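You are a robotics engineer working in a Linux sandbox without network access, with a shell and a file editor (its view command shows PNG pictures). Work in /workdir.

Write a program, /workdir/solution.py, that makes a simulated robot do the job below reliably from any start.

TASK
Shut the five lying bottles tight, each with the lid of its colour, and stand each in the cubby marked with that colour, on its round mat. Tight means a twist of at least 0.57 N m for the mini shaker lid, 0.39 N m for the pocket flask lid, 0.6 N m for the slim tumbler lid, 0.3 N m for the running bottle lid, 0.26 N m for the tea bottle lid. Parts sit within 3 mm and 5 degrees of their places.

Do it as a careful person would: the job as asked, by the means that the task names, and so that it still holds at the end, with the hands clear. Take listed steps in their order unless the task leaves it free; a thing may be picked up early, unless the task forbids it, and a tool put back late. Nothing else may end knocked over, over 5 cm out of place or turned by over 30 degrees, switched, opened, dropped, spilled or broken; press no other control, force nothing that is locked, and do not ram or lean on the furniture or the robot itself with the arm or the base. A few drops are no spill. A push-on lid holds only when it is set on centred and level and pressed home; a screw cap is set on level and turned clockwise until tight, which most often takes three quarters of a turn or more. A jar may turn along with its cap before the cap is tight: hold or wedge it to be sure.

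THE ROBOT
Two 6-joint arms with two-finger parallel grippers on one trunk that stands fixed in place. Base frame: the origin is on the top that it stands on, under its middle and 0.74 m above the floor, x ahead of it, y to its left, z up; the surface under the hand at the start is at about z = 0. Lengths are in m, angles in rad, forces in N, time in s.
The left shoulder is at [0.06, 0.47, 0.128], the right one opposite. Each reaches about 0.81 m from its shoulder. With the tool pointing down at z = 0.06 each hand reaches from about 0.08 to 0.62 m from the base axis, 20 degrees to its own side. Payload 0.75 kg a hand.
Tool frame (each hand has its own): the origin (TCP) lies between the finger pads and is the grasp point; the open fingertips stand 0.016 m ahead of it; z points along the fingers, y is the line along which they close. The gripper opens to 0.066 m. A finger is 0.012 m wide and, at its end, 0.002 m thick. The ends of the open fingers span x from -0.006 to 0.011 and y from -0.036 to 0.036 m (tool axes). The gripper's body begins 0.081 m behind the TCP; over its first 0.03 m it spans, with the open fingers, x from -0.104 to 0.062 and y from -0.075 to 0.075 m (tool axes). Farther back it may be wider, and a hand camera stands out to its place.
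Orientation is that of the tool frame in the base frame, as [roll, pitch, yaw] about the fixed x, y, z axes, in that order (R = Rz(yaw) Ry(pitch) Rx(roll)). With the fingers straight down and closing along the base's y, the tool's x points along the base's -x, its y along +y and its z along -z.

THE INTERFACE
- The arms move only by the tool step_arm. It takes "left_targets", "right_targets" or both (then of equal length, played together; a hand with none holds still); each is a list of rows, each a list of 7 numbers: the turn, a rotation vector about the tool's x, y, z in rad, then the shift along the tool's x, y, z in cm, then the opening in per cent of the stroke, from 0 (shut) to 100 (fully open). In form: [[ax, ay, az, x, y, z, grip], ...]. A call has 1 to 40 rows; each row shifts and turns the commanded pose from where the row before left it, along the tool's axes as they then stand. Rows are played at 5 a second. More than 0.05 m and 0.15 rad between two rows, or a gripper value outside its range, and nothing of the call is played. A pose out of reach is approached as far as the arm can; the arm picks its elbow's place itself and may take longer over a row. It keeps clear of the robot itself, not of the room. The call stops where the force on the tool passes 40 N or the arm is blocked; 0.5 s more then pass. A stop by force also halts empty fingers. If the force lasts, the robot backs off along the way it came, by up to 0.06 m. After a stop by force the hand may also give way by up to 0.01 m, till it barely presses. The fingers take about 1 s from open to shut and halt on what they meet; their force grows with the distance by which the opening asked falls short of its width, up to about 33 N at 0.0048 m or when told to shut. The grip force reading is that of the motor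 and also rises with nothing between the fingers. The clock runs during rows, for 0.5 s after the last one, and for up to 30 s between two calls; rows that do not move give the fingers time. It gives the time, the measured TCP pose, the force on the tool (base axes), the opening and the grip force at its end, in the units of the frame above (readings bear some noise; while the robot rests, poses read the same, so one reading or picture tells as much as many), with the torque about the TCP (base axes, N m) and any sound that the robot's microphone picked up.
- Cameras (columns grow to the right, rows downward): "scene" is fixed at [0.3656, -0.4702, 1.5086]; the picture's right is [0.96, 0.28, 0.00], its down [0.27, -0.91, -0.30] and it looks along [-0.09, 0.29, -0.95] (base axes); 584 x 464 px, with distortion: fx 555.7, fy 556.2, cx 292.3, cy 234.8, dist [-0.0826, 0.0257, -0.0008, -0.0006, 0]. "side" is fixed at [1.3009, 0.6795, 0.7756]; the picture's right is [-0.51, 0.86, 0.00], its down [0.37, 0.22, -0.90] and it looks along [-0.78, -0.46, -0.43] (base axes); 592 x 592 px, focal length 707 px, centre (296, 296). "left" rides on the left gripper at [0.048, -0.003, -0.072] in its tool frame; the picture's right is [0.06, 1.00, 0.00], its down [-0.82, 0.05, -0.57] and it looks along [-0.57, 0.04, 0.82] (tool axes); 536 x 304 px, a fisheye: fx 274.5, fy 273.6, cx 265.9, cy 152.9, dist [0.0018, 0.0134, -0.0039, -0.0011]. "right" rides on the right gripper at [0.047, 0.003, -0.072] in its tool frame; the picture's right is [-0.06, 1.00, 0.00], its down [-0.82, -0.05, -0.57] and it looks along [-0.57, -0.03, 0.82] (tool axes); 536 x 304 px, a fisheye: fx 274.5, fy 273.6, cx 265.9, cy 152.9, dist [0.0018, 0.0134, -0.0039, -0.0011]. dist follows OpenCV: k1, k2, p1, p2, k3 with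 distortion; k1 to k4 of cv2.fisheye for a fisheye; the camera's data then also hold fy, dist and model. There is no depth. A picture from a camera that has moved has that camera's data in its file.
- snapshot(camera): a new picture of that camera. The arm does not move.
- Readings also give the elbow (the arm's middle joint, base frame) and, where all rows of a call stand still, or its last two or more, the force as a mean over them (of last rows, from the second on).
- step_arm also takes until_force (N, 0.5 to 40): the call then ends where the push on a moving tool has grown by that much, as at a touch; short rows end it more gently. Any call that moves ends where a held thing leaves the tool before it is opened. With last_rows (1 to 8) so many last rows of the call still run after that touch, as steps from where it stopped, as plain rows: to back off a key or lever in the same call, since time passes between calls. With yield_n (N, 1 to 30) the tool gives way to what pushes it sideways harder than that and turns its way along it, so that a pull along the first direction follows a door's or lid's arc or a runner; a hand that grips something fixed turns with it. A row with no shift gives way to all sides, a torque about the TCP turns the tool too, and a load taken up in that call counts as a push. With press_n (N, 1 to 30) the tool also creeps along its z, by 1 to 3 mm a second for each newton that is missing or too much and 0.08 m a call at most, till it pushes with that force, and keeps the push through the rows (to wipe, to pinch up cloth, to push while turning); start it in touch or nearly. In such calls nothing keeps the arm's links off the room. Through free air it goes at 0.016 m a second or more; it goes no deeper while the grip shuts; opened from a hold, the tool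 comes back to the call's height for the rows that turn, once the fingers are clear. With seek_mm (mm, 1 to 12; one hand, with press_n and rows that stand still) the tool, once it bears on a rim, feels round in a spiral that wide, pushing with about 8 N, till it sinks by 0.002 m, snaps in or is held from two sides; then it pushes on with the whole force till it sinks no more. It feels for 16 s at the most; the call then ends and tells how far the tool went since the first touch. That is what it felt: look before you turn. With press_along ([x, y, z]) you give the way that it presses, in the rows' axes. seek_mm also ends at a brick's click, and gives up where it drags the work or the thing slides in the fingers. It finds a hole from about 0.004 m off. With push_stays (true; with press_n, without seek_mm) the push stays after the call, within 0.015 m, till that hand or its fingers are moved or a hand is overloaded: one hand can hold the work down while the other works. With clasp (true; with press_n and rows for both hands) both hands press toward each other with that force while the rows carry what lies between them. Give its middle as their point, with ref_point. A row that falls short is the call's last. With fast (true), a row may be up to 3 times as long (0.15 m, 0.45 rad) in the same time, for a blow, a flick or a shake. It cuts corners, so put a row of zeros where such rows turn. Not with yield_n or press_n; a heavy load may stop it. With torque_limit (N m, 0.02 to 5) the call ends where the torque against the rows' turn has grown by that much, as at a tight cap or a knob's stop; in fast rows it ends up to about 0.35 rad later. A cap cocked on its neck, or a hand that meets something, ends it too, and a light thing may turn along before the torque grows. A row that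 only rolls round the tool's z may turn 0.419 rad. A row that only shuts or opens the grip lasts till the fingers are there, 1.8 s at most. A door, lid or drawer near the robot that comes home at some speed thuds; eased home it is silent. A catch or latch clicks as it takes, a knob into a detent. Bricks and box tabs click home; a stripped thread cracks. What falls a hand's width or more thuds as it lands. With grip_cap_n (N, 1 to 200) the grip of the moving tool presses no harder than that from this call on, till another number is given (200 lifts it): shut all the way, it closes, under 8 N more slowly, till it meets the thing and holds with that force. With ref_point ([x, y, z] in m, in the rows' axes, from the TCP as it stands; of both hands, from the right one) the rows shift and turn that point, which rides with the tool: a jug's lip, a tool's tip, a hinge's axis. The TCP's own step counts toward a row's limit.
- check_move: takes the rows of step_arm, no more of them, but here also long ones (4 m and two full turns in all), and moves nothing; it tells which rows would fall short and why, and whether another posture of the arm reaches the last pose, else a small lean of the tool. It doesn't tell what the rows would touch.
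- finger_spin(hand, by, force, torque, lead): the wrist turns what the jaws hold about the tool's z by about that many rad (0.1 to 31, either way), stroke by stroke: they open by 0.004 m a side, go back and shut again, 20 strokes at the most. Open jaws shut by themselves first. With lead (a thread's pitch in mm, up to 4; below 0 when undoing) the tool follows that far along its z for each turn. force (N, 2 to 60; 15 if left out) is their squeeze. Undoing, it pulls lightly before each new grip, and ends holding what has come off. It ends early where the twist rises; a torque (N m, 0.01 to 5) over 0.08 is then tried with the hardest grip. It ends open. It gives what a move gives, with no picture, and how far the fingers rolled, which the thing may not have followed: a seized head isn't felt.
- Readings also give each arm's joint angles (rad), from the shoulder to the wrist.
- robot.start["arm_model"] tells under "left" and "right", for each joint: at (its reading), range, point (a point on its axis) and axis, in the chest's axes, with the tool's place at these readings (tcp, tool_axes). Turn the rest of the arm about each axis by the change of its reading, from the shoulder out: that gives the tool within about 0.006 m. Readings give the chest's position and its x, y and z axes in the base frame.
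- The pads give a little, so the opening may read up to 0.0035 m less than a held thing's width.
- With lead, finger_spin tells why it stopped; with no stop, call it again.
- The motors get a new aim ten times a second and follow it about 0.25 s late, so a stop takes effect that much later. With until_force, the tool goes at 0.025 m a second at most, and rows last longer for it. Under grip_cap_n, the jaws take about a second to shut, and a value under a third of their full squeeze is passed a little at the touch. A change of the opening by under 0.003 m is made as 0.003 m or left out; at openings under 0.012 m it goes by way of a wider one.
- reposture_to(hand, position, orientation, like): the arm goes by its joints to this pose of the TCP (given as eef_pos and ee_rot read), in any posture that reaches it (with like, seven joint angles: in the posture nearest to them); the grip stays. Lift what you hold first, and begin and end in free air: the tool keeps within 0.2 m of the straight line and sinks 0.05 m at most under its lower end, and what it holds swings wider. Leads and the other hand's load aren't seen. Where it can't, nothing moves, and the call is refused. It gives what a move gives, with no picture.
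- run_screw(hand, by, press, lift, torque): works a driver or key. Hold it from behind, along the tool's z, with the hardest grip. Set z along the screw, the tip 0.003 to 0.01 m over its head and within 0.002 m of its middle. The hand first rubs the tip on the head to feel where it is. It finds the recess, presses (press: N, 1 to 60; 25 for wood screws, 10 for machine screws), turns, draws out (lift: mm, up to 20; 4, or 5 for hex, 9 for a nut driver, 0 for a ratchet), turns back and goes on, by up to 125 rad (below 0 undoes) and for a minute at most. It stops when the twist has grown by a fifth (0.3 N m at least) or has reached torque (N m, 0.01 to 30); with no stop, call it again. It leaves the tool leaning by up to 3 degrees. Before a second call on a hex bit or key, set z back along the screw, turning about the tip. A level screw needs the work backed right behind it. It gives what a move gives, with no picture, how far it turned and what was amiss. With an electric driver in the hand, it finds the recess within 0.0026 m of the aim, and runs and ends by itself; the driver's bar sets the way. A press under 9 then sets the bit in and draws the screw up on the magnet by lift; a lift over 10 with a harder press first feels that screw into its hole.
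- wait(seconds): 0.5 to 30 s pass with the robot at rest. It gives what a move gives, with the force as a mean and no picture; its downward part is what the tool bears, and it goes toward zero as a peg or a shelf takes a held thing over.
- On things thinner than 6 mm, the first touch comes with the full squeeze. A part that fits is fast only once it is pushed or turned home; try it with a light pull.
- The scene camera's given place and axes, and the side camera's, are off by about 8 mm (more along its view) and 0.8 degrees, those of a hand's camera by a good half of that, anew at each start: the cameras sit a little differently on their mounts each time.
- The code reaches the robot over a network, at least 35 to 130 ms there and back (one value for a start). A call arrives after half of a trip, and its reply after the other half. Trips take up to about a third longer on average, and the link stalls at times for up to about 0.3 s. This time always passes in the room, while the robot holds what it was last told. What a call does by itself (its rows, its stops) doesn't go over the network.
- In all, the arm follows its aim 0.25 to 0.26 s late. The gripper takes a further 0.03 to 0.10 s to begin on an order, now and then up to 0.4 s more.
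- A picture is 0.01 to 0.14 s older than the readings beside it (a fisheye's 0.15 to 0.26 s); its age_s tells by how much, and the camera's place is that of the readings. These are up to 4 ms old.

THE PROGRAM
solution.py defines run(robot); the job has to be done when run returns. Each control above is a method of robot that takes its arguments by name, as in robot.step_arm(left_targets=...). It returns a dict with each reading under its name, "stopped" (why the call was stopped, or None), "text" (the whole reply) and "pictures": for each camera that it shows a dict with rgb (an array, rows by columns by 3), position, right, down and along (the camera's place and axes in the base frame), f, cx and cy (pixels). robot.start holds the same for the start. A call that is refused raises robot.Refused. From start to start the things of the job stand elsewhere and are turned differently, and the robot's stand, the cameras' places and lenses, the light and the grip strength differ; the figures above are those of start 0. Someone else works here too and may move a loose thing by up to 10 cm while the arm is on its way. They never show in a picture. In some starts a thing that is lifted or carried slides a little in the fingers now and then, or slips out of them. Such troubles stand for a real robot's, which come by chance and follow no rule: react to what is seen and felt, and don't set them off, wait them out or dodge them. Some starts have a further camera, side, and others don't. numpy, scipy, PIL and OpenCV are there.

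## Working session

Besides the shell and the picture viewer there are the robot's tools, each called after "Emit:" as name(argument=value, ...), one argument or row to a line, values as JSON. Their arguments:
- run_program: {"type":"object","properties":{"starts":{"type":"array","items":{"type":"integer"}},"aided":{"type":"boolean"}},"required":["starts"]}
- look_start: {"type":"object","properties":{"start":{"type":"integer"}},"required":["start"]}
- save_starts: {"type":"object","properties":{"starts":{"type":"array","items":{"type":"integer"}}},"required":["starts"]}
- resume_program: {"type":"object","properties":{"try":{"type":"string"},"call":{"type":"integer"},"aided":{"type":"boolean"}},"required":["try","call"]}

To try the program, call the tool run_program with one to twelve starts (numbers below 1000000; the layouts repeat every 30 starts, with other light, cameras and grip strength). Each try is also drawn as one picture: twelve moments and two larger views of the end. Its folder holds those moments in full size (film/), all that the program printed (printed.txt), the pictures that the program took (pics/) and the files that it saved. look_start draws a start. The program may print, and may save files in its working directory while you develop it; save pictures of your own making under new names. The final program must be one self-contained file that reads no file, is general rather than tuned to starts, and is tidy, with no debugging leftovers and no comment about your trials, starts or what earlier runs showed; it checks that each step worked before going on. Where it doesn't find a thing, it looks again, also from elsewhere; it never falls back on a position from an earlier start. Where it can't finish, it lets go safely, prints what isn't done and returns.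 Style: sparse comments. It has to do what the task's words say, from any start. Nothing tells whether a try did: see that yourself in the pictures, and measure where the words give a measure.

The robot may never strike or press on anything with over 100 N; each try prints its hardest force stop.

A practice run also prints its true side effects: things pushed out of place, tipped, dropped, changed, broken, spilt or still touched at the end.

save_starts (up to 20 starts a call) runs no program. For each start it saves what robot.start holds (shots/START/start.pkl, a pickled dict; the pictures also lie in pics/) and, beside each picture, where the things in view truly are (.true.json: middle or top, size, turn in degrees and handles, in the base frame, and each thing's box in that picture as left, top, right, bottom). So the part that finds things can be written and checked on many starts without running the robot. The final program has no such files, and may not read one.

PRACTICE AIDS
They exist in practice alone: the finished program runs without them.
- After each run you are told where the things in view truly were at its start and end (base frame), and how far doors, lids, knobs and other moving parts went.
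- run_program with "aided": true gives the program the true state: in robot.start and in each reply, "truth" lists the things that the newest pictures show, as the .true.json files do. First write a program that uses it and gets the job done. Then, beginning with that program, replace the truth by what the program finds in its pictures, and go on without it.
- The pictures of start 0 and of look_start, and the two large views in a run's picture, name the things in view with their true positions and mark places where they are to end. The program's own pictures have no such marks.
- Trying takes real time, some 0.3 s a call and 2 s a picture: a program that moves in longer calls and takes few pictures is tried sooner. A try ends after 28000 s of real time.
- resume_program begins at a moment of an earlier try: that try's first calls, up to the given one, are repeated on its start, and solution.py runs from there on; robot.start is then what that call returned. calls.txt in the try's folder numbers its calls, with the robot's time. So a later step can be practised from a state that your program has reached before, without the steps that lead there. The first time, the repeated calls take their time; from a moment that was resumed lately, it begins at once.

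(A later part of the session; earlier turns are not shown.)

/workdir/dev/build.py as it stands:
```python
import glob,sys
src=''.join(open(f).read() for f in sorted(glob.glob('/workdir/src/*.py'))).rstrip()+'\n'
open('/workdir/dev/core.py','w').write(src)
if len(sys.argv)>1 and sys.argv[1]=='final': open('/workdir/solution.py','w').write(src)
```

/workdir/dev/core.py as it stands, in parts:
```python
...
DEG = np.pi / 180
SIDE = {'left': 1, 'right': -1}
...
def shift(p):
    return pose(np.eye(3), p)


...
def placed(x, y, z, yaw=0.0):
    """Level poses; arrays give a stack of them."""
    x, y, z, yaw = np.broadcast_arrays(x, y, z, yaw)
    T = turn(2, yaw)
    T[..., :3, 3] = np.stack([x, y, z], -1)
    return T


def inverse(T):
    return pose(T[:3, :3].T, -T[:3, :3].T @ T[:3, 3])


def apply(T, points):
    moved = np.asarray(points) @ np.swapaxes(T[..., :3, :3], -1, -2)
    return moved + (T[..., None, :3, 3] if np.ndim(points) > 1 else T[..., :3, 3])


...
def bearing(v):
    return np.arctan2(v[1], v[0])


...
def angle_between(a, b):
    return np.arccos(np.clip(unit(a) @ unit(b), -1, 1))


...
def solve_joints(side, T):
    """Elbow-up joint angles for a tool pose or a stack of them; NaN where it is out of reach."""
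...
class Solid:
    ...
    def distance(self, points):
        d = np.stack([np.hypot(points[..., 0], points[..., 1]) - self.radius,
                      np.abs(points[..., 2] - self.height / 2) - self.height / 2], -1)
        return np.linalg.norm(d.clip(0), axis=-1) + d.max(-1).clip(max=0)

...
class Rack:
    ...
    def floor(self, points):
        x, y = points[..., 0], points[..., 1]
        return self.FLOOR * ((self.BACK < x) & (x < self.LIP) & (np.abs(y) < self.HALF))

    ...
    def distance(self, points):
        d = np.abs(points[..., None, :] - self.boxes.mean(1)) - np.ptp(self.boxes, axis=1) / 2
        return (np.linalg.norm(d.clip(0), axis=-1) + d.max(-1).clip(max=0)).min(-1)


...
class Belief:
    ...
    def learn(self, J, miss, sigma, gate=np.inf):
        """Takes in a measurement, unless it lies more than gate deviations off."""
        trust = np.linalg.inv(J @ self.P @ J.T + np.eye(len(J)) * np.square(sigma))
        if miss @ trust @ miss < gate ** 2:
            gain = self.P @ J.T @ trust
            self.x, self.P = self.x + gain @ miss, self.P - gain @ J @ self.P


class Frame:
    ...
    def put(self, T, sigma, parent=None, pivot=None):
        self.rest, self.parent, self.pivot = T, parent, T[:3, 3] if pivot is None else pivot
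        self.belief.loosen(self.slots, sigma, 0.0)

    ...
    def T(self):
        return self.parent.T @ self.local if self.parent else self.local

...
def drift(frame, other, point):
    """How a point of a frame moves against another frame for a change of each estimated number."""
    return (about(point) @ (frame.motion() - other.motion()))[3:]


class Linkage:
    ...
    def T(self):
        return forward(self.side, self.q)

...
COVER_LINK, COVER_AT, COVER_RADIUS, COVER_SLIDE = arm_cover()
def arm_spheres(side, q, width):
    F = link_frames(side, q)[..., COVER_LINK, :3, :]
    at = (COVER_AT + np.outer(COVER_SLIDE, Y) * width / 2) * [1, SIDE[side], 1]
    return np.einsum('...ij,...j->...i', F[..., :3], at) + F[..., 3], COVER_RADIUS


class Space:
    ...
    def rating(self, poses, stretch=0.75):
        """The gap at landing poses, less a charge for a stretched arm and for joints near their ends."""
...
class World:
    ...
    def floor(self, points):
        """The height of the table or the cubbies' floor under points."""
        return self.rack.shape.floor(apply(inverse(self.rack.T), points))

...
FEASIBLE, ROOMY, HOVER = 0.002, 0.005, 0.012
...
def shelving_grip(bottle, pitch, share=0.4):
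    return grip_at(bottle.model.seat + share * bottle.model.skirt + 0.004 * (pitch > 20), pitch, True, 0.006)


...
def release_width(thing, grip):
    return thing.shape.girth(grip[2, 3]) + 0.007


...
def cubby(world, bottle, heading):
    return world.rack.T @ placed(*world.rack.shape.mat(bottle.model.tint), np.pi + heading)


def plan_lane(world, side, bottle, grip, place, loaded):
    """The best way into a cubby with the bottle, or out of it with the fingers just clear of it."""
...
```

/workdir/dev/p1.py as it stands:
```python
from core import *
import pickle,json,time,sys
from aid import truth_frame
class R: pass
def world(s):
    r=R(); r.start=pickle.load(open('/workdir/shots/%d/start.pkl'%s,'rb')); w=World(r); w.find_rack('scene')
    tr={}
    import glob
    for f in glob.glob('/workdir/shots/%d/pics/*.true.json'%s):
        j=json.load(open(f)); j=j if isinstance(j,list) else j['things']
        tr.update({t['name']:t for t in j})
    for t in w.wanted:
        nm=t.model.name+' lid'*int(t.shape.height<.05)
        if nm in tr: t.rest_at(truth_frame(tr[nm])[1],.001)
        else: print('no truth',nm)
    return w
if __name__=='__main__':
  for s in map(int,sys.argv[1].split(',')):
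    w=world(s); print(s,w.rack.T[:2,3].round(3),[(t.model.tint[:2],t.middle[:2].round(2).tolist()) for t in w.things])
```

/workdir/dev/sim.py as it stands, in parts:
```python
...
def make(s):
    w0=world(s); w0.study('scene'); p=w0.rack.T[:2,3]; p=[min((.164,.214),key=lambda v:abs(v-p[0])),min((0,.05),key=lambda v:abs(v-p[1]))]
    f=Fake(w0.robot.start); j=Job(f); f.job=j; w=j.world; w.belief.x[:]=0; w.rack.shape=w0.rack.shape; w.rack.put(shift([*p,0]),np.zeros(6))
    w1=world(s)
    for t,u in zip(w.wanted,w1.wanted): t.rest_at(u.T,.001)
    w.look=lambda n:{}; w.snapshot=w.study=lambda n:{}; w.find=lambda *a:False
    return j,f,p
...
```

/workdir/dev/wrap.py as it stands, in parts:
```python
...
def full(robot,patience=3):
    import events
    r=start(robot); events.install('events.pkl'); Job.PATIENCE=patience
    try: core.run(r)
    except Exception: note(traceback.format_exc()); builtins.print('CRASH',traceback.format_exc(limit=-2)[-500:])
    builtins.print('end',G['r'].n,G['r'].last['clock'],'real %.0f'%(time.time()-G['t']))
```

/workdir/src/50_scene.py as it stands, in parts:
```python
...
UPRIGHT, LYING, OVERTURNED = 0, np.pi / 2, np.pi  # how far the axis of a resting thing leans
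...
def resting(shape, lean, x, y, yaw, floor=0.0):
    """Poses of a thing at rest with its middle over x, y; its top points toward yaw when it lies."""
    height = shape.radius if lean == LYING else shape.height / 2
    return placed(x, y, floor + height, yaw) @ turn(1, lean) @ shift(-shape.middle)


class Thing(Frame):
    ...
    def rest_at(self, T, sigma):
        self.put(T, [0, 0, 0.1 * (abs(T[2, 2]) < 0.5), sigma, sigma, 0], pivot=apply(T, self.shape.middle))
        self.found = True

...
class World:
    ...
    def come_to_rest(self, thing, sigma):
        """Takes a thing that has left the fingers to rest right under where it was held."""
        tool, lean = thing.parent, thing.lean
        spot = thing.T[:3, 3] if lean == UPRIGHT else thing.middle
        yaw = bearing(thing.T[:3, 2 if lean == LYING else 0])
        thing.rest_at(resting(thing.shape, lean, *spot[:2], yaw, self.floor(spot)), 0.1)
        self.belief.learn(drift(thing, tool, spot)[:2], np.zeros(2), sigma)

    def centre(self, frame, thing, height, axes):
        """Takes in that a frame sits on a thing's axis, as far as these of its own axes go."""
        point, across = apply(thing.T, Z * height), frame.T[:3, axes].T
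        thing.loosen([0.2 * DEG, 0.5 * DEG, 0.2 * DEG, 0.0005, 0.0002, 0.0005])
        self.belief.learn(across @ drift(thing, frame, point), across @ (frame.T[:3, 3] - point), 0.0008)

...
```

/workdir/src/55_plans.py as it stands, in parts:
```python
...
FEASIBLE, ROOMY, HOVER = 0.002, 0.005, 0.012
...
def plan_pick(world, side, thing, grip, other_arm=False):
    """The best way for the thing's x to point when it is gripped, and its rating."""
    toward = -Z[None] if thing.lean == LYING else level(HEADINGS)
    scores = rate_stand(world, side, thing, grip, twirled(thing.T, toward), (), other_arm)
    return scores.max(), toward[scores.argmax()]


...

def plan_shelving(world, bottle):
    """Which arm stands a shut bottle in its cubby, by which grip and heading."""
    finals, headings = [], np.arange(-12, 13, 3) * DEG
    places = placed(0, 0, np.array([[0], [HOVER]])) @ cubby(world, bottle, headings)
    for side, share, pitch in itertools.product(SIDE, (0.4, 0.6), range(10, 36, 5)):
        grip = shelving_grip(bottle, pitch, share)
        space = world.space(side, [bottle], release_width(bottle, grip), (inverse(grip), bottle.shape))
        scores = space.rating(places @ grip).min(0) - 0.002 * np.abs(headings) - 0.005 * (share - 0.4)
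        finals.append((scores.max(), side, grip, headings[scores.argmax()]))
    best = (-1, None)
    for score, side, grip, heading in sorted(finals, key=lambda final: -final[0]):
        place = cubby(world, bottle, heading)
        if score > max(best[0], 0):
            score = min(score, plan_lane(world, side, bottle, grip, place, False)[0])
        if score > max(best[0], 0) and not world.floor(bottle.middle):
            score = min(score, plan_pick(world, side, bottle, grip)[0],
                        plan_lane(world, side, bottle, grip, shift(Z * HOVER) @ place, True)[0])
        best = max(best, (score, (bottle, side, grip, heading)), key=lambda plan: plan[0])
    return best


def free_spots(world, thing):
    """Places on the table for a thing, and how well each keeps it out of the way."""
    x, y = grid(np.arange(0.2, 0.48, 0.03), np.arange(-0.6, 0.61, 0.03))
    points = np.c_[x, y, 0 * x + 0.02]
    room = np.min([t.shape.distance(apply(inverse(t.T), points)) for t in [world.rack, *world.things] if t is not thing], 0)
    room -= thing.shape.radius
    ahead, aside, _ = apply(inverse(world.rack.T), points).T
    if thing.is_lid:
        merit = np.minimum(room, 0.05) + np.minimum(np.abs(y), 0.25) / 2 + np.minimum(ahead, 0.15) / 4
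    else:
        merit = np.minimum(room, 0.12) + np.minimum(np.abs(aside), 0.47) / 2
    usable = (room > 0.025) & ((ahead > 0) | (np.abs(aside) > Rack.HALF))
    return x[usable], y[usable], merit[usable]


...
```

```bash
cd /workdir/dev && export OMP_NUM_THREADS=1 && ls -t | head -20 && cat > o1.py <<'E'
from sim import *
j,f,p=make(1); w=j.world
for t in w.wanted: t.found=False
for x0,y0 in ((.214,0),(.214,.05),(.164,0),(.164,.05)):
  w.rack.put(shift([x0,y0,0]),np.zeros(6))
  for tint in ('blue','green','orange','pink','cream'):
    b=w.bottles[tint]; b.shape=b.model.shut
    headings=np.arange(-12,13,3)*DEG
    places = placed(0, 0, np.array([[0], [HOVER]])) @ cubby(w, b, headings)
    res=[]
    for side,share,pitch in itertools.product(SIDE,(.4,.6),range(10,36,5)):
        grip=shelving_grip(b,pitch,share)
        space=w.space(side,[b],release_width(b,grip),(inverse(grip),b.shape))
        sc=space.rating(places@grip).min(0); h=headings[sc.argmax()]
        if sc.max()>-.002:
            pl=cubby(w,b,h)
            res.append((sc.max()*1000,plan_lane(w,side,b,grip,pl,False)[0]*1000,plan_lane(w,side,b,grip,shift(Z*HOVER)@pl,True)[0]*1000,side[0],share,pitch,round(h/DEG)))
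    res.sort(key=lambda r:-min(r[:3]))
    print(x0,y0,tint,['%.1f %.1f %.1f %s %s %s %s'%r for r in res[:3]])
E
python3 o1.py
```

```text
core.py
col.py
sim.py
wrap.py
rep.py
events.py
__pycache__
ex3.py
core_019.py
kp.py
inch.py
t10.py
ov.py
fa.py
slip.py
mz.py
worst.py
so.py
rd.py
tr.py
0.214 0 blue ['3.6 11.5 8.3 r 0.4 20 -6', '2.9 9.2 7.9 r 0.4 15 -3', '-0.6 6.2 4.6 r 0.6 15 -12']
0.214 0 green ['9.3 14.7 13.6 r 0.4 15 -3', '7.4 15.9 13.3 r 0.4 20 -3', '7.1 12.3 13.7 r 0.4 10 -6']
0.214 0 orange ['2.0 2.8 4.5 l 0.6 15 9', '2.0 2.8 4.5 r 0.6 15 -9', '3.4 2.3 1.9 r 0.4 25 -6']
0.214 0 pink ['7.9 11.3 14.4 l 0.4 20 0', '7.4 11.4 13.6 l 0.6 20 0', '6.1 11.3 14.0 l 0.6 25 0']
0.214 0 cream ['8.5 12.3 15.7 l 0.4 20 0', '8.3 12.3 15.1 l 0.6 20 0', '6.8 12.1 15.6 l 0.4 25 0']
0.214 0.05 blue ['5.0 10.9 10.0 r 0.4 15 -3', '4.6 13.5 9.9 r 0.4 20 -3', '2.1 9.6 7.8 r 0.6 15 -9']
0.214 0.05 green ['9.5 14.3 13.2 r 0.4 15 -3', '8.4 13.1 14.5 r 0.4 10 -6', '7.8 12.5 13.9 r 0.6 10 -6']
0.214 0.05 orange ['3.2 2.0 4.3 l 0.6 10 9', '1.6 7.0 6.4 l 0.4 30 0', '5.2 1.4 2.5 l 0.6 15 6']
0.214 0.05 pink ['7.9 11.5 14.7 l 0.4 20 0', '7.4 11.5 13.8 l 0.6 20 0', '6.1 11.3 14.8 l 0.4 25 0']
0.214 0.05 cream ['8.2 12.3 15.1 l 0.4 20 0', '6.9 12.2 13.8 l 0.6 20 0', '6.8 12.1 15.6 l 0.4 25 0']
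0.164 0 blue ['10.8 16.3 16.2 r 0.4 15 0', '10.1 14.2 13.9 r 0.4 10 0', '6.6 16.0 14.6 r 0.4 20 0']
0.164 0 green ['16.1 18.6 16.4 r 0.4 10 0', '13.8 18.2 15.6 r 0.6 10 0', '13.5 18.3 16.7 r 0.4 15 0']
0.164 0 orange ['8.6 9.1 10.9 l 0.4 15 3', '8.6 10.0 11.6 l 0.6 15 3', '8.6 9.1 10.9 r 0.4 15 -3']
0.164 0 pink ['11.2 12.3 15.4 l 0.4 10 0', '11.2 12.3 15.5 l 0.6 10 0', '9.7 11.9 15.3 l 0.4 15 0']
0.164 0 cream ['11.9 13.1 15.8 l 0.6 10 0', '11.9 13.1 16.1 l 0.4 10 0', '10.2 12.7 16.0 l 0.4 15 0']
0.164 0.05 blue ['12.2 15.9 16.0 r 0.4 10 0', '11.4 16.3 17.4 r 0.4 15 0', '9.2 14.1 13.4 r 0.6 10 -3']
0.164 0.05 green ['16.1 18.6 16.4 r 0.4 10 0', '14.3 18.3 15.8 r 0.6 10 0', '13.5 18.3 16.4 r 0.4 15 0']
0.164 0.05 orange ['5.3 5.8 7.2 l 0.4 25 3', '4.1 6.0 8.0 l 0.4 20 6', '4.1 7.0 8.8 l 0.6 20 6']
0.164 0.05 pink ['11.2 12.3 15.5 l 0.6 10 0', '11.2 12.3 15.5 l 0.4 10 0', '9.7 11.9 15.3 l 0.6 15 0']
0.164 0.05 cream ['11.6 13.1 15.4 l 0.4 10 0', '10.2 12.7 16.0 l 0.4 15 0', '10.2 12.7 16.0 l 0.6 15 0']
```

```bash
cd /workdir/dev && export OMP_NUM_THREADS=1 && cat > o2.py <<'E'
from sim import *
j,f,p=make(1); w=j.world
for t in w.wanted: t.found=False
def why(space,T):
    q=solve_joints(space.side,T)[None]
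    c,r=arm_spheres(space.side,q,space.width); c=c[0]
    d=space.rack[1].distance(apply(space.rack[0],c))-r+.004*(COVER_SLIDE!=0)
    out=[]
    for nm,m in (('up',COVER_LINK==1),('fore',(COVER_LINK>1)&(COVER_LINK<5)),('hand',(COVER_LINK==5)&(COVER_SLIDE==0)),('fing',COVER_SLIDE!=0)):
        out.append('%s %.1f'%(nm,d[m].min()*1000))
    return ' '.join(out)+' q '+str(q[0].round(2))
for x0,y0 in ((.214,0),(.214,.05)):
  w.rack.put(shift([x0,y0,0]),np.zeros(6))
  for tint in ('orange','blue'):
    b=w.bottles[tint]; b.shape=b.model.shut
    headings=np.arange(-24,25,1.5)*DEG
    places = placed(0, 0, np.array([[0], [HOVER]])) @ cubby(w, b, headings)
    res=[]
    for side,share,pitch in itertools.product(SIDE,(-1.4,-.9,.25,.4,.6),np.arange(0,41,2.5)):
        grip=shelving_grip(b,pitch,share)
        space=w.space(side,[b],release_width(b,grip),(inverse(grip),b.shape))
        sc=space.rating(places@grip).min(0)
        for k in np.argsort(-sc)[:3]:
          h=headings[k]
          if sc[k]>0:
            pl=cubby(w,b,h)
            res.append((sc[k]*1000,plan_lane(w,side,b,grip,pl,False)[0]*1000,plan_lane(w,side,b,grip,shift(Z*HOVER)@pl,True)[0]*1000,side[0],share,pitch,round(h/DEG,1),why(space,pl@grip)))
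    res.sort(key=lambda r:-min(r[:3]))
    print(x0,y0,tint)
    for sh in (-1.4,-.9,.25,.4,.6):
      for r in [r for r in res if r[4]==sh][:2]: print('  %.1f %.1f %.1f %s %s %s %s %s'%r)
E
time python3 o2.py
```

```text
0.214 0 orange
  3.0 4.5 5.9 l -1.4 30.0 6.0 up 7.3 fore 3.8 hand 14.1 fing 3.0 q [0.94 0.86 0.92 0.91 1.9  1.1 ]
  3.0 4.5 5.9 r -1.4 30.0 -6.0 up 7.3 fore 3.8 hand 14.1 fing 3.0 q [0.94 0.86 0.92 0.91 1.9  1.1 ]
  2.8 2.9 4.1 l -0.9 27.5 6.0 up 6.6 fore 4.5 hand 7.6 fing 2.8 q [0.93 0.87 0.89 0.96 1.94 1.13]
  2.8 2.9 4.1 r -0.9 27.5 -6.0 up 6.6 fore 4.5 hand 7.6 fing 2.8 q [0.93 0.87 0.89 0.96 1.94 1.13]
  3.4 4.9 4.8 r 0.25 27.5 -6.0 up 11.5 fore 17.8 hand 4.8 fing 3.4 q [0.93 0.84 0.83 0.99 1.98 1.21]
  3.4 4.9 4.8 l 0.25 27.5 6.0 up 11.5 fore 17.8 hand 4.8 fing 3.4 q [0.93 0.84 0.83 0.99 1.98 1.21]
  2.6 4.9 4.6 r 0.4 27.5 -6.0 up 11.9 fore 19.3 hand 6.7 fing 3.4 q [0.93 0.84 0.82 0.99 1.99 1.22]
  2.6 4.9 4.6 l 0.4 27.5 6.0 up 11.9 fore 19.3 hand 6.7 fing 3.4 q [0.93 0.84 0.82 0.99 1.99 1.22]
  2.6 2.7 3.2 l 0.6 20.0 7.5 up 8.5 fore 9.8 hand 14.1 fing 2.6 q [0.91 0.86 0.86 1.1  2.   1.22]
  2.6 2.7 3.2 r 0.6 20.0 -7.5 up 8.5 fore 9.8 hand 14.1 fing 2.6 q [0.91 0.86 0.86 1.1  2.   1.22]
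0.214 0 blue
  13.8 16.5 17.9 r -1.4 12.5 0.0 up 88.0 fore 41.3 hand 38.5 fing 13.8 q [0.54 0.51 1.83 0.6  2.04 0.43]
  13.1 16.5 16.5 r -1.4 10.0 0.0 up 84.9 fore 39.9 hand 39.6 fing 14.6 q [0.54 0.53 1.82 0.62 2.07 0.43]
  13.0 16.3 18.1 r -0.9 15.0 0.0 up 95.5 fore 49.1 hand 29.1 fing 13.1 q [0.55 0.45 1.82 0.6  2.05 0.46]
  12.3 16.1 18.4 r -0.9 17.5 0.0 up 98.3 fore 52.3 hand 24.8 fing 12.3 q [0.55 0.42 1.83 0.59 2.03 0.47]
  7.0 14.7 11.2 r 0.25 20.0 -1.5 up 111.2 fore 66.6 hand 14.6 fing 10.1 q [0.54 0.32 1.81 0.62 2.08 0.55]
  7.0 13.9 11.5 r 0.25 20.0 -3.0 up 112.5 fore 66.8 hand 14.5 fing 8.5 q [0.53 0.32 1.82 0.63 2.07 0.56]
  3.6 11.5 8.3 r 0.4 20.0 -6.0 up 116.1 fore 69.1 hand 15.4 fing 5.5 q [0.51 0.29 1.84 0.66 2.05 0.58]
  3.6 11.8 8.4 r 0.4 17.5 -6.0 up 113.5 fore 66.4 hand 17.8 fing 6.0 q [0.51 0.31 1.84 0.68 2.08 0.58]
0.214 0.05 orange
  4.7 6.7 8.6 l -1.4 30.0 3.0 up 9.2 fore 22.5 hand 14.2 fing 4.9 q [0.89 0.73 1.17 0.83 1.89 0.94]
  4.8 4.5 6.3 l -1.4 30.0 1.5 up 7.4 fore 21.0 hand 14.2 fing 6.1 q [0.9  0.74 1.15 0.82 1.92 0.93]
  4.2 4.5 6.5 l -0.9 25.0 4.5 up 7.3 fore 24.5 hand 12.1 fing 4.2 q [0.87 0.74 1.17 0.91 1.94 0.97]
  3.6 5.4 7.2 l -0.9 27.5 3.0 up 8.5 fore 25.7 hand 7.8 fing 5.1 q [0.88 0.73 1.15 0.87 1.94 0.97]
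  6.1 6.3 7.3 l 0.25 25.0 3.0 up 10.9 fore 36.7 hand 7.7 fing 6.1 q [0.88 0.71 1.1  0.93 2.01 1.04]
  5.1 6.2 7.6 l 0.25 22.5 4.5 up 10.2 fore 35.1 hand 10.7 fing 5.1 q [0.87 0.72 1.12 0.97 2.   1.04]
  5.3 6.7 7.5 l 0.4 25.0 3.0 up 11.5 fore 38.6 hand 9.0 fing 6.1 q [0.88 0.71 1.09 0.94 2.02 1.05]
  5.1 6.8 8.0 l 0.4 22.5 4.5 up 10.9 fore 36.9 hand 11.4 fing 5.1 q [0.87 0.71 1.12 0.98 2.01 1.05]
  4.7 4.1 5.9 l 0.6 17.5 6.0 up 7.9 fore 32.7 hand 17.2 fing 4.7 q [0.85 0.73 1.14 1.05 2.02 1.05]
  4.1 7.0 8.6 l 0.6 20.0 6.0 up 10.7 fore 35.9 hand 14.3 fing 4.1 q [0.86 0.71 1.14 1.02 2.01 1.05]
0.214 0.05 blue
  13.8 16.5 17.9 r -1.4 12.5 0.0 up 92.7 fore 35.7 hand 38.5 fing 13.8 q [0.64 0.57 1.7  0.72 2.05 0.54]
  13.1 16.3 18.4 r -1.4 15.0 0.0 up 98.1 fore 37.3 hand 37.1 fing 13.1 q [0.64 0.55 1.7  0.7  2.02 0.54]
  13.1 16.3 18.1 r -0.9 15.0 0.0 up 105.8 fore 43.0 hand 29.1 fing 13.1 q [0.64 0.52 1.69 0.71 2.05 0.57]
  12.3 16.1 18.4 r -0.9 17.5 0.0 up 110.8 fore 46.0 hand 24.8 fing 12.3 q [0.65 0.5  1.7  0.69 2.03 0.58]
  8.8 14.9 12.8 r 0.25 20.0 -1.5 up 132.8 fore 63.5 hand 14.6 fing 10.1 q [0.64 0.4  1.68 0.72 2.06 0.66]
  8.5 13.9 13.1 r 0.25 20.0 -3.0 up 135.3 fore 63.9 hand 14.5 fing 8.5 q [0.63 0.39 1.7  0.73 2.05 0.67]
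  6.0 11.9 11.0 r 0.4 17.5 -6.0 up 137.9 fore 64.4 hand 17.8 fing 6.0 q [0.61 0.39 1.72 0.78 2.05 0.69]
  5.7 12.6 10.4 r 0.4 17.5 -4.5 up 135.3 fore 63.8 hand 17.9 fing 7.6 q [0.62 0.4  1.71 0.77 2.07 0.68]
  2.1 9.6 7.8 r 0.6 15.0 -9.0 up 141.5 fore 65.8 hand 21.2 fing 3.3 q [0.59 0.38 1.75 0.83 2.06 0.71]
  1.8 9.1 7.7 r 0.6 12.5 -9.0 up 137.4 fore 63.3 hand 23.3 fing 3.8 q [0.58 0.4  1.75 0.85 2.08 0.7 ]
real	0m19.965s
user	0m19.763s
sys	0m0.132s
```

```bash
cd /workdir && python3 - <<'E'
import re
p='src/55_plans.py'; s=open(p).read()
old=s[s.index("def plan_shelving"):s.index("def free_spots")]
new='''def plan_shelving(world, bottle):
    """Which arm stands a shut bottle in its cubby, by which grip and heading; there a tight fit has to do."""
    finals, headings = [], np.arange(-12, 13, 1.5) * DEG
    places = placed(0, 0, np.array([[0], [HOVER]])) @ cubby(world, bottle, headings)
    for side, share, pitch in itertools.product(SIDE, (0.25, 0.4, 0.6), np.arange(10, 31, 2.5)):
        grip = shelving_grip(bottle, pitch, share)
        space = world.space(side, [bottle], release_width(bottle, grip), (inverse(grip), bottle.shape))
        scores = space.rating(places @ grip).min(0) - 0.002 * np.abs(headings) - 0.004 * abs(share - 0.4)
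        finals.append((scores.max() + ROOMY, side, grip, headings[scores.argmax()]))
    best = (-1, None)
    for score, side, grip, heading in sorted(finals, key=lambda final: -final[0]):
        place = cubby(world, bottle, heading)
        if score > max(best[0], 0) and not world.floor(bottle.middle):
            score = min(score, plan_pick(world, side, bottle, grip)[0])
        for start, loaded in ((place, False), (shift(Z * HOVER) @ place, True)):
            if score > max(best[0], 0):
                score = min(score, plan_lane(world, side, bottle, grip, start, loaded)[0] + ROOMY)
        best = max(best, (score, (bottle, side, grip, heading)), key=lambda plan: plan[0])
    return best


'''
s=s.replace(old,new); open(p,'w').write(s)
E
python3 dev/build.py && cd dev && export OMP_NUM_THREADS=1 && (timeout 560 python3 sim.py 0,1,2,4,5 > /tmp/simA.txt 2>&1 &  timeout 560 python3 sim.py 3,8,9,10,11,12 > /tmp/simB.txt 2>&1; wait); cat /tmp/simA.txt /tmp/simB.txt | cut -c1-400
```

```text
0 [0.214, 0.05] OK calls 332 t 714 cpu 39 shut B<, shelve B>, shut P>, shelve P<, shut O>, shelve O<, shut C>, shelve C<, move Gl>, shut G<, shelve G>
1 [0.214, 0] OK calls 333 t 708 cpu 37 shut P>, shelve P<, shut O>, shelve O<, shut B<, shelve B>, shut C>, shelve C<, move Gl>, shut G<, shelve G>
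2 [0.214, 0] OK calls 346 t 749 cpu 46 shut B<, shelve B>, shut C>, shelve C<, shut O>, shelve O<, move Pl<, shut P>, shelve P<, move Gl>, shut G<, shelve G>
4 [0.214, 0.05] OK calls 343 t 725 cpu 38 shut B<, shelve B>, shut O>, shelve O<, shut C>, shelve C<, move Pl<, shut P>, shelve P<, move Gl<, shut G<, shelve G>
5 [0.214, 0] OK calls 321 t 675 cpu 32 shut B<, shelve B>, shut P>, shelve P<, shut O>, shelve O<, shut C>, shelve C<, shut G<, shelve G>
3 [0.214, 0] OK calls 322 t 690 cpu 39 shut G<, shelve G>, shut B<, shelve B>, shut O>, shelve O<, shut C>, shelve C<, shut P>, shelve P<
8 [0.214, 0] OK calls 347 t 747 cpu 43 shut O>, shelve O<, shut C>, shelve C<, shut B<, shelve B>, move Pl<, shut P>, shelve P<, move Gl>, shut G<, shelve G>
9 [0.214, 0.05] OK calls 344 t 740 cpu 44 shut P>, shelve P<, shut O>, shelve O<, shut C>, shelve C<, move Gl>, shut G<, shelve G>, move Bl>, shut B<, shelve B>
10 [0.214, 0] OK calls 323 t 683 cpu 34 shut B<, shelve B>, shut G<, shelve G>, shut P>, shelve P<, shut O>, shelve O<, shut C>, shelve C<
11 [0.214, 0.05] OK calls 333 t 721 cpu 38 shut B<, shelve B>, shut O>, shelve O<, shut P>, shelve P<, shut C>, shelve C<, move Gl>, shut G<, shelve G>
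12 [0.214, 0] OK calls 332 t 710 cpu 35 shut B<, shelve B>, shut P>, shelve P<, shut O>, shelve O<, shut C>, shelve C<, move Gl>, shut G<, shelve G>
```

```bash
cd /workdir && cat dev/rep.py dev/worst.py dev/mz.py dev/events.py; sed -n 1,60p dev/base.py | grep -n "class Log" -A25
```

```text
"""open-loop replay of a run's events with the present vision code"""
import core,pickle,sys,collections,time
from core import *
from base import readlog
np.set_printoptions(precision=1,suppress=True,linewidth=200)
LIDH={'pink':.029,'blue':.0325,'cream':.027,'green':.0347,'orange':.0285}
def short(t): return t.shape.tint[:2]+('L' if t.shape is t.model.lid else 'S' if t.shape is t.model.shut else '') if hasattr(t,'model') else 'rack'
def centre(t): return apply(t.T,Z*(LIDH[t.model.tint] if t.shape is t.model.lid else t.model.bottle.height)/2)
def events(run):
    out=[]
    with open(run+'/events.pkl','rb') as f:
        while True:
            try: out.append(pickle.load(f))
            except EOFError: return out
def replay(name,last=9999,out=None,hook=None,dbg=True):
    run='/workdir/runs/'+name; L={n:res for n,k,kw,res in readlog(run)}
    class R: start=L[0]; Refused=KeyError
    job=Job(R()); w=job.world; Arm.grip=lambda s,width:None; truth={t['name']:t for t in L[0].get('truth',[])}; rec=[]; lids=dict(w.lids)
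    for e in events(run):
        if e[0]=='flags':
            for k,(shut,shelved) in e[1].items():
                b=w.bottles[k]; b.shelved=shelved
                if shut and b.shape is not b.model.shut:
                    b.shape=b.model.shut; l=w.lids[k]; l.found=False
                    for a in w.arms.values():
                        if a.load is l: a.load=None
            continue
        kind,n=e[:2]
        if n>last: break
        if kind=='call':
            class Rb:
                def go(s): return L[n]
            w.robot=Rb(); w.arms[e[2]].call('go',e[3])
        elif kind=='snap':
            w.views[e[2]]=View(L[n]['pictures'][e[2]],w.views[e[2]].white); truth={t['name']:t for t in L[n].get('truth',[])}
        elif kind=='find_rack': w.find_rack(e[2])
        elif kind=='attach':
            t=(lids if e[3][1] else w.bottles)[e[3][0]]; t.found=True; job.attach(w.arms[e[2]],t,e[4],e[5])
        elif kind=='release':
            if w.arms[e[2]].load: job.release(w.arms[e[2]],sigma=.003 if name<'019' else e[3])
        elif kind=='centre': w.centre(w.arms[e[2]].tool if e[2] in SIDE else lids[e[2][0]],w.bottles[e[3][0]],*e[4:])
        elif kind=='unsettle': (lids if e[2][1] else w.bottles)[e[2][0]].unsettle(e[3])
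        elif kind=='study':
            if hook: hook(n,e[2],w,truth)
            S=w.study(e[2]); p=w.rack.T[:2,3]; gauge=np.r_[p-[min((.164,.214),key=lambda v:abs(v-p[0])),min((0,.05),key=lambda v:abs(v-p[1]))],0]; o=[]
            for t,x in S.items():
                if x.support+x.against<8: continue
                tr=truth.get(getattr(t,'name',0)); s=''
                if tr and t.found:
                    d=(apply(inverse(w.rack.T),centre(t))+np.r_[p,0]-gauge-tr['centre'])*1000; tilt=angle_between(t.T[:3,2],Z)/DEG-tr['tilt']
                    s='(%.0f,%.0f,%.0f'%tuple(d)+('|%.0f)'%tilt if abs(tilt)>1.2 else ')'); rec.append((name,n,e[2],short(t),bool(t.parent),x.support,x.against,x.count,*d,tilt,tr['centre'][0]-(p-gauge[:2])[0]<.02 and abs(tr['centre'][1])<.36,tr['tilt'],t.shelved))
                o.append('%s%s:%d/%d%s'%(short(t),'*'*bool(t.parent),x.support,x.against,s))
            if out: print(n,'look',e[2],*o,*['MISS '+short(t) for t in w.wanted if not t.found],file=out,flush=True)
            if S and dbg: np.save(run+'/dbg_%03d.npy'%n,np.vstack([np.c_[x.pixels,np.where(x.sure<.3,0,1+(np.abs(x.miss)>2.4*x.noise))] for x in S.values()]))
    return job,rec
def summary(rec):
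    G=collections.defaultdict(list)
    for r in rec:
        if r[2] in SIDE and r[7]>40 and not r[14] and not (r[0]=='018_start4' and r[3]=='blS'): G[(r[3],'hand' if r[4] else 'cubby' if r[12] else 'lying' if r[13]>45 else 'table')].append(r[5:12])
    for k in sorted(G,key=lambda k:(k[1],k[0])):
        a=np.array(G[k],float); r=np.hypot(a[:,3],a[:,4])
        print('%-4s%-6s n%3d sup %.2f ag %.2f worst ag/sup %.2f  xy med %.1f p90 %.1f max %.1f  z %.1f+-%.1f tilt rms %.1f max %.1f'%(*k,len(a),(a[:,0]/a[:,2]).mean(),(a[:,1]/a[:,2]).mean(),(a[:,1]/(a[:,0]+5)).max(),np.median(r),np.percentile(r,90),r.max(),np.median(a[:,5]),a[:,5].std(),np.sqrt((a[:,6]**2).mean()),np.abs(a[:,6]).max()))
def one(name): return replay(name,out=open('/workdir/runs/%s/rep.txt'%name,'w'))[1]
if __name__=='__main__':
    from multiprocessing import Pool
    t0=time.time(); rec=sum(Pool(2).map(one,sys.argv[1].split(','),1),[]); pickle.dump(rec,open('/tmp/rec.pkl','wb')); summary(rec); print('t',time.time()-t0)
import pickle,numpy as np,sys,itertools
rec=pickle.load(open('/tmp/rec.pkl','rb')); lim=float(sys.argv[1]) if len(sys.argv)>1 else 3
bad=[r for r in rec if r[2] in('left','right') and r[7]>30 and not r[14] and not (r[0]=='018_start4' and r[3]=='blS') and (np.linalg.norm(r[8:11])>lim or abs(r[11])>2 or r[6]>.33*r[5]+2)]
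for k,g in itertools.groupby(bad,lambda r:r[0]):
    print(k,'; '.join('%d %s%s %d/%d(%.0f,%.0f,%.0f|%.0f)'%(r[1],r[3],'*'*r[4],r[5],r[6],*r[8:12]) for r in g))
from mont import *
import sys,os
# mz.py run/n[:x0:y0:x1:y1],... cols scale gamma
cols=int(sys.argv[2]); sc=float(sys.argv[3]); gam=float(sys.argv[4]) if len(sys.argv)>4 else .7
ims=[];names=[];cache={}
for spec in sys.argv[1].split(','):
    if '/' in spec: run,spec=spec.split('/')
    if run not in cache: cache={run:{n:p['rgb'] for n,c,p in pics('/workdir/runs/'+run)}}
    n,*b=map(int,spec.split(':')); x0,y0,x1,y1=b or (0,0,999,999)
    im=cache[run][n][y0:y1,x0:x1]; im=(255*(im/255.)**gam).astype(np.uint8)
    im=cv2.resize(im,None,fx=sc,fy=sc,interpolation=cv2.INTER_CUBIC)
    f='/workdir/runs/%s/dbg_%03d.npy'%(run,n)
    if os.path.exists(f) and len(sys.argv)<=5:
        for x,y,k in np.load(f): cv2.circle(im,(int((x+.5-x0)*sc),int((y+.5-y0)*sc)),1,[(90,90,255),(0,255,0),(255,0,0)][int(k)],-1)
    ims.append(im); names.append('%s %d'%(run[-2:],n))
montage(ims,cols,'/workdir/pics/m.png',names)
"""records what changes the belief, so that it can be replayed with other vision code"""
import core,pickle,sys
from core import *
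EV=[]; ST={}
def key(t): return (t.model.tint,t.shape is t.model.lid)
def flags(w):
    f={k:(b.shape is b.model.shut,b.shelved) for k,b in w.bottles.items()}
    if f!=ST.get('f'): ST['f']=f; put('flags',f)
def put(*e):
    EV.append(e)
    if 'file' in ST: pickle.dump(e,ST['file']); ST['file'].flush()
def hook(cls,name,rec):
    f=getattr(cls,name)
    def g(s,*a,**k):
        w=getattr(s,'world',s); flags(w); e=rec(s,*a,**k); out=f(s,*a,**k); put(e[0],w.robot.n,*e[1:]); return out
    g.__name__=name; setattr(cls,name,g)
def install(path):
    ST['file']=open(path,'wb')
    hook(Arm,'call',lambda s,control,passed=(),**k:('call',s.side,list(passed)))
    hook(World,'snapshot',lambda s,name:('snap',name))
    hook(World,'study',lambda s,name:('study',name))
    hook(World,'find_rack',lambda s,name:('find_rack',name))
    hook(Job,'attach',lambda s,arm,t,grip,toward:('attach',arm.side,key(t),grip,toward))
    hook(Job,'release',lambda s,arm,width=OPEN,sigma=.003:('release',arm.side,sigma))
    hook(World,'centre',lambda s,frame,t,h,axes:('centre',key(frame) if isinstance(frame,Thing) else frame.parent.side,key(t),h,axes))
    un=Thing.unsettle
    def unsettle(t,by=.008):
        if sys._getframe(1).f_code.co_name in('seat','set_on'): put('unsettle',0,key(t),by)
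        un(t,by)
    Thing.unsettle=unsettle
if __name__=='__main__':
    import sys
    from base import readlog
    run='/workdir/runs/'+sys.argv[1]; L=readlog(run)
    class End(BaseException): pass
    class Fake:
        class Refused(Exception): pass
        n=0; start=L[0][3]
        def __getattr__(s,name):
            def f(**kw):
                s.n+=1
                if s.n>=len(L): raise End('end')
                if L[s.n][1]!=name or set(L[s.n][2])!=set(kw): raise End('diverged')
                return L[s.n][3]
            return f
    core.print=lambda *a:None; Job.SETBACKS=4; install(run+'/events.pkl'); r=Fake()
    try: core.run(r)
    except (End,Trouble) as e: print(e)
    print(run,r.n,len(L))
33:class Log:
34-    def __init__(s,robot):
35-        s.r=robot; s.start=robot.start; s.Refused=robot.Refused; s.f=open('log.pkl','wb'); s.n=0; s.last=robot.start; s.put('start',{},robot.start)
36-    def put(s,name,kw,res):
37-        pickle.dump((s.n,name,kw,res),s.f); s.f.flush()
38-    def __getattr__(s,name):
39-        def f(**kw):
40-            res=getattr(s.r,name)(**kw); s.n+=1; s.put(name,kw,res)
41-            if 'clock' in res: s.last=res
42-            return res
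43-        return f
44-def readlog(path):
45-    out=[]
46-    with open(path+'/log.pkl','rb') as f:
47-        while True:
48-            try: out.append(pickle.load(f))
49-            except EOFError: return out
50-def meas(r,h): return pose(Rot.from_euler('xyz',r[h+'_ee_rot']).as_matrix(),r[h+'_eef_pos'])
51-def joints(r,h): return np.delete(np.array(r[h+'_joint angles']),2)
52-def rows(A,B,g,step=0.03,turn=0.12):
53-    d=B[:3,3]-A[:3,3]; w=logR(A[:3,:3].T@B[:3,:3]); n=int(max(1,np.ceil(np.linalg.norm(d)/step),np.ceil(np.linalg.norm(w)/turn)))
54-    return [list(w/n)+list((A[:3,:3]@expR(w*i/n)).T@d/n*100)+[g] for i in range(n)]
55-def err(A,B): return np.r_[(B[:3,3]-A[:3,3])*1000,np.degrees(logR(B[:3,:3]@A[:3,:3].T))]
56-class Arm:
57-    def __init__(s,robot,h): s.r=robot; s.h=h; s.cmd=meas(robot.start,h); s.g=100
58-    @property
```

```bash
cd /workdir && python3 - <<'E'
p='src/50_scene.py'; s=open(p).read()
old=s[s.index("        tool, lean = thing.parent, thing.lean"):s.index("    def centre(self")]
new='''        tool, lean, axis = thing.parent, thing.lean, thing.T[:3, 2]
        spot = thing.T[:3, 3] if lean == UPRIGHT else thing.middle
        yaw = bearing(thing.T[:3, 2 if lean == LYING else 0])
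        thing.rest_at(resting(thing.shape, lean, *spot[:2], yaw, self.floor(spot)), 0.1)
        rocking = 0.08 * angle_between(axis, thing.T[:3, 2])
        self.belief.learn(drift(thing, tool, spot)[:2], np.zeros(2), sigma + rocking)

'''
s=s.replace(old,new); open(p,'w').write(s)
E
python3 dev/build.py && cat > solution.py <<'E'
import sys; sys.path.insert(0,'/workdir/dev')
from wrap import *
def run(robot): full(robot,3)
E
```

```text
(no output)
```

Emit:
run_program(
  starts=[3,5,7,8,9,10],
  aided=true,
)

```text
start 3: the program ran to its end; ended at 1163 s after 646 calls; force stops 0; side effects: none; picture: runs/021_start3/film.png
truly, at the start (base frame, m): mini shaker middle [0.305, -0.413, 0.028], turned 81.0 degrees; pocket flask middle [0.41, 0.28, 0.024], turned 91.0 degrees; slim tumbler middle [0.395, -0.211, 0.027], turned 96.0 degrees; running bottle middle [0.289, 0.399, 0.027], turned 95.0 degrees; tea bottle middle [0.389, -0.31, 0.026], turned 84.0 degrees; mini shaker lid middle [0.412, 0.032, 0.015], turned 84.0 degrees; pocket flask lid middle [0.408, -0.128, 0.016], turned 93.0 degrees; slim tumbler lid middle [0.352, 0.119, 0.014], turned 93.0 degrees; running bottle lid middle [0.361, -0.043, 0.018], turned 92.0 degrees; tea bottle lid middle [0.482, 0.202, 0.014], turned 85.0 degrees
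truly, at the end (base frame, m): mini shaker middle [0.213, 0.128, 0.085], turned 109.0 degrees; pocket flask middle [0.214, -0.256, 0.091], turned 13.0 degrees; slim tumbler middle [0.214, 0.255, 0.08], turned 143.0 degrees; running bottle middle [0.212, -0.128, 0.091], turned 38.0 degrees; tea bottle middle [0.212, 0.0, 0.087], turned -122.0 degrees; mini shaker lid middle [0.213, 0.128, 0.156], turned -157.0 degrees; pocket flask lid middle [0.214, -0.256, 0.17], turned -128.0 degrees; slim tumbler lid middle [0.214, 0.255, 0.145], turned -111.0 degrees; running bottle lid middle [0.212, -0.128, 0.172], turned -45.0 degrees; tea bottle lid middle [0.212, 0.0, 0.16], turned -31.0 degrees
end 646 1163.4 real 2060

start 5: the program ran to its end; ended at 1147 s after 628 calls; force stops 0; side effects: none; picture: runs/021_start5/film.png
truly, at the start (base frame, m): mini shaker middle [0.339, -0.427, 0.028], turned 88.0 degrees; pocket flask middle [0.399, 0.293, 0.024], turned 90.0 degrees; slim tumbler middle [0.355, -0.2, 0.027], turned 83.0 degrees; running bottle middle [0.41, 0.376, 0.027], turned 92.0 degrees; tea bottle middle [0.416, -0.321, 0.026], turned 88.0 degrees; mini shaker lid middle [0.39, 0.027, 0.015], turned 91.0 degrees; pocket flask lid middle [0.389, -0.114, 0.016], turned 92.0 degrees; slim tumbler lid middle [0.389, 0.13, 0.014], turned 80.0 degrees; running bottle lid middle [0.46, -0.069, 0.018], turned 89.0 degrees; tea bottle lid middle [0.479, 0.196, 0.014], turned 89.0 degrees
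truly, at the end (base frame, m): mini shaker middle [0.214, 0.128, 0.085], turned 110.0 degrees; pocket flask middle [0.214, -0.256, 0.091], turned 39.0 degrees; slim tumbler middle [0.214, 0.256, 0.08], turned 123.0 degrees; running bottle middle [0.214, -0.128, 0.091], turned 53.0 degrees; tea bottle middle [0.212, 0.001, 0.087], turned -91.0 degrees; mini shaker lid middle [0.214, 0.128, 0.156], turned -150.0 degrees; pocket flask lid middle [0.214, -0.256, 0.17], turned -101.0 degrees; slim tumbler lid middle [0.214, 0.256, 0.145], turned -36.0 degrees; running bottle lid middle [0.214, -0.128, 0.172], turned -35.0 degrees; tea bottle lid middle [0.212, 0.001, 0.16], turned -25.0 degrees
end 628 1146.9 real 2014

start 7: the program ran to its end; ended at 1220 s after 684 calls; force stops 0; side effects: none; picture: runs/021_start7/film.png
truly, at the start (base frame, m): mini shaker middle [0.272, -0.411, 0.028], turned 77.0 degrees; pocket flask middle [0.367, 0.317, 0.024], turned 86.0 degrees; slim tumbler middle [0.314, -0.211, 0.027], turned 85.0 degrees; running bottle middle [0.309, 0.437, 0.027], turned 85.0 degrees; tea bottle middle [0.374, -0.303, 0.026], turned 101.0 degrees; mini shaker lid middle [0.408, 0.026, 0.015], turned 80.0 degrees; pocket flask lid middle [0.328, -0.089, 0.016], turned 88.0 degrees; slim tumbler lid middle [0.336, 0.12, 0.014], turned 82.0 degrees; running bottle lid middle [0.303, -0.011, 0.018], turned 82.0 degrees; tea bottle lid middle [0.318, 0.215, 0.014], turned 102.0 degrees
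truly, at the end (base frame, m): mini shaker middle [0.163, 0.127, 0.085], turned 110.0 degrees; pocket flask middle [0.161, -0.256, 0.091], turned 52.0 degrees; slim tumbler middle [0.163, 0.256, 0.08], turned 134.0 degrees; running bottle middle [0.164, -0.128, 0.091], turned 45.0 degrees; tea bottle middle [0.162, 0.0, 0.087], turned -76.0 degrees; mini shaker lid middle [0.163, 0.127, 0.156], turned -150.0 degrees; pocket flask lid middle [0.161, -0.256, 0.17], turned 176.0 degrees; slim tumbler lid middle [0.163, 0.256, 0.145], turned -24.0 degrees; running bottle lid middle [0.164, -0.128, 0.172], turned -70.0 degrees; tea bottle lid middle [0.162, 0.0, 0.16], turned 24.0 degrees
end 684 1219.5 real 2176

start 8: the program ran to its end; ended at 457 s after 268 calls; force stops 2, the hardest at 40 N; side effects: none; picture: runs/021_start8/film.png
truly, at the start (base frame, m): mini shaker middle [0.325, -0.472, 0.028], turned 95.0 degrees; pocket flask middle [0.37, 0.3, 0.024], turned 87.0 degrees; slim tumbler middle [0.426, -0.198, 0.027], turned 85.0 degrees; running bottle middle [0.341, 0.45, 0.027], turned 101.0 degrees; tea bottle middle [0.388, -0.302, 0.026], turned 84.0 degrees; mini shaker lid middle [0.316, -0.014, 0.015], turned 98.0 degrees; pocket flask lid middle [0.333, -0.106, 0.016], turned 89.0 degrees; slim tumbler lid middle [0.448, 0.133, 0.014], turned 82.0 degrees; running bottle lid middle [0.461, 0.018, 0.018], turned 98.0 degrees; tea bottle lid middle [0.479, 0.211, 0.014], turned 85.0 degrees
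truly, at the end (base frame, m): mini shaker middle [0.325, -0.472, 0.028], turned 95.0 degrees; pocket flask middle [0.37, 0.3, 0.024], turned 87.0 degrees; slim tumbler middle [0.426, -0.198, 0.027], turned 85.0 degrees; running bottle middle [0.341, 0.45, 0.027], turned 101.0 degrees; tea bottle middle [0.214, -0.001, 0.087], turned -94.0 degrees; mini shaker lid middle [0.316, -0.014, 0.015], turned 98.0 degrees; pocket flask lid middle [0.333, -0.106, 0.016], turned 89.0 degrees; slim tumbler lid middle [0.448, 0.133, 0.014], turned 82.0 degrees; running bottle lid middle [0.461, 0.018, 0.018], turned 98.0 degrees; tea bottle lid middle [0.214, -0.001, 0.16], turned -66.0 degrees
155 Setback: the right arm was stopped: stopped in row 3 (right hand): the arm was blocked (hand on something outside); the commanded pose is now the measured one
231 Setback: the right arm was stopped: stopped in row 4 (right hand): the force on the tool passed its limit at 40 N (the readings are from after the stop); the c
263 Setback: the right arm was stopped: stopped in row 4 (right hand): the force on the tool passed its limit at 40 N (the readings are from after the stop); the c
268 Not done: the mini shaker is not shut tight.
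268 Not done: the mini shaker is not on its mat.
268 Not done: the pocket flask is not shut tight.
268 Not done: the pocket flask is not on its mat.
268 Not done: the slim tumbler is not shut tight.
268 Not done: the slim tumbler is not on its mat.
268 Not done: the running bottle is not shut tight.
268 Not done: the running bottle is not on its mat.
268 Not done: the tea bottle is not on its mat.
end 268 457.4 real 733

start 9: the program ran to its end; ended at 1231 s after 740 calls; force stops 0; side effects: none; picture: runs/021_start9/film.png
truly, at the start (base frame, m): mini shaker middle [0.431, -0.362, 0.028], turned 93.0 degrees; pocket flask middle [0.392, 0.345, 0.024], turned 81.0 degrees; slim tumbler middle [0.429, -0.134, 0.027], turned 99.0 degrees; running bottle middle [0.329, 0.492, 0.027], turned 87.0 degrees; tea bottle middle [0.402, -0.263, 0.026], turned 87.0 degrees; mini shaker lid middle [0.439, 0.096, 0.015], turned 96.0 degrees; pocket flask lid middle [0.314, -0.055, 0.016], turned 83.0 degrees; slim tumbler lid middle [0.371, 0.193, 0.014], turned 96.0 degrees; running bottle lid middle [0.342, 0.044, 0.018], turned 84.0 degrees; tea bottle lid middle [0.474, 0.253, 0.014], turned 88.0 degrees
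truly, at the end (base frame, m): mini shaker middle [0.213, 0.178, 0.085], turned 113.0 degrees; pocket flask middle [0.213, -0.206, 0.091], turned 42.0 degrees; slim tumbler middle [0.212, 0.305, 0.08], turned 99.0 degrees; running bottle middle [0.214, -0.077, 0.091], turned 84.0 degrees; tea bottle middle [0.212, 0.049, 0.087], turned 116.0 degrees; mini shaker lid middle [0.213, 0.178, 0.156], turned -129.0 degrees; pocket flask lid middle [0.213, -0.206, 0.17], turned -29.0 degrees; slim tumbler lid middle [0.212, 0.305, 0.145], turned -143.0 degrees; running bottle lid middle [0.214, -0.077, 0.172], turned 19.0 degrees; tea bottle lid middle [0.212, 0.049, 0.16], turned 161.0 degrees
end 740 1230.8 real 2178

start 10: the program ran to its end; ended at 1207 s after 707 calls; force stops 0; side effects: none; picture: runs/021_start10/film.png
truly, at the start (base frame, m): mini shaker middle [0.277, -0.398, 0.028], turned 86.0 degrees; pocket flask middle [0.406, 0.313, 0.024], turned 85.0 degrees; slim tumbler middle [0.393, -0.194, 0.027], turned 98.0 degrees; running bottle middle [0.37, 0.428, 0.027], turned 87.0 degrees; tea bottle middle [0.422, -0.32, 0.026], turned 92.0 degrees; mini shaker lid middle [0.347, 0.055, 0.015], turned 89.0 degrees; pocket flask lid middle [0.359, -0.092, 0.016], turned 87.0 degrees; slim tumbler lid middle [0.341, 0.135, 0.014], turned 95.0 degrees; running bottle lid middle [0.384, -0.02, 0.018], turned 84.0 degrees; tea bottle lid middle [0.443, 0.201, 0.014], turned 93.0 degrees
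truly, at the end (base frame, m): mini shaker middle [0.215, 0.128, 0.085], turned 99.0 degrees; pocket flask middle [0.212, -0.256, 0.091], turned 44.0 degrees; slim tumbler middle [0.212, 0.255, 0.08], turned 95.0 degrees; running bottle middle [0.215, -0.129, 0.091], turned 22.0 degrees; tea bottle middle [0.211, 0.001, 0.087], turned 161.0 degrees; mini shaker lid middle [0.215, 0.128, 0.156], turned -166.0 degrees; pocket flask lid middle [0.212, -0.256, 0.17], turned -68.0 degrees; slim tumbler lid middle [0.212, 0.255, 0.145], turned -158.0 degrees; running bottle lid middle [0.215, -0.129, 0.172], turned -67.0 degrees; tea bottle lid middle [0.211, 0.001, 0.16], turned -99.0 degrees
666 Setback: the slim tumbler is not where it should be
686 Setback: nothing more is in sight and within reach
705 Setback: nothing more is in sight and within reach
707 Not done: the slim tumbler is not on its mat.
end 707 1206.6 real 2095
```

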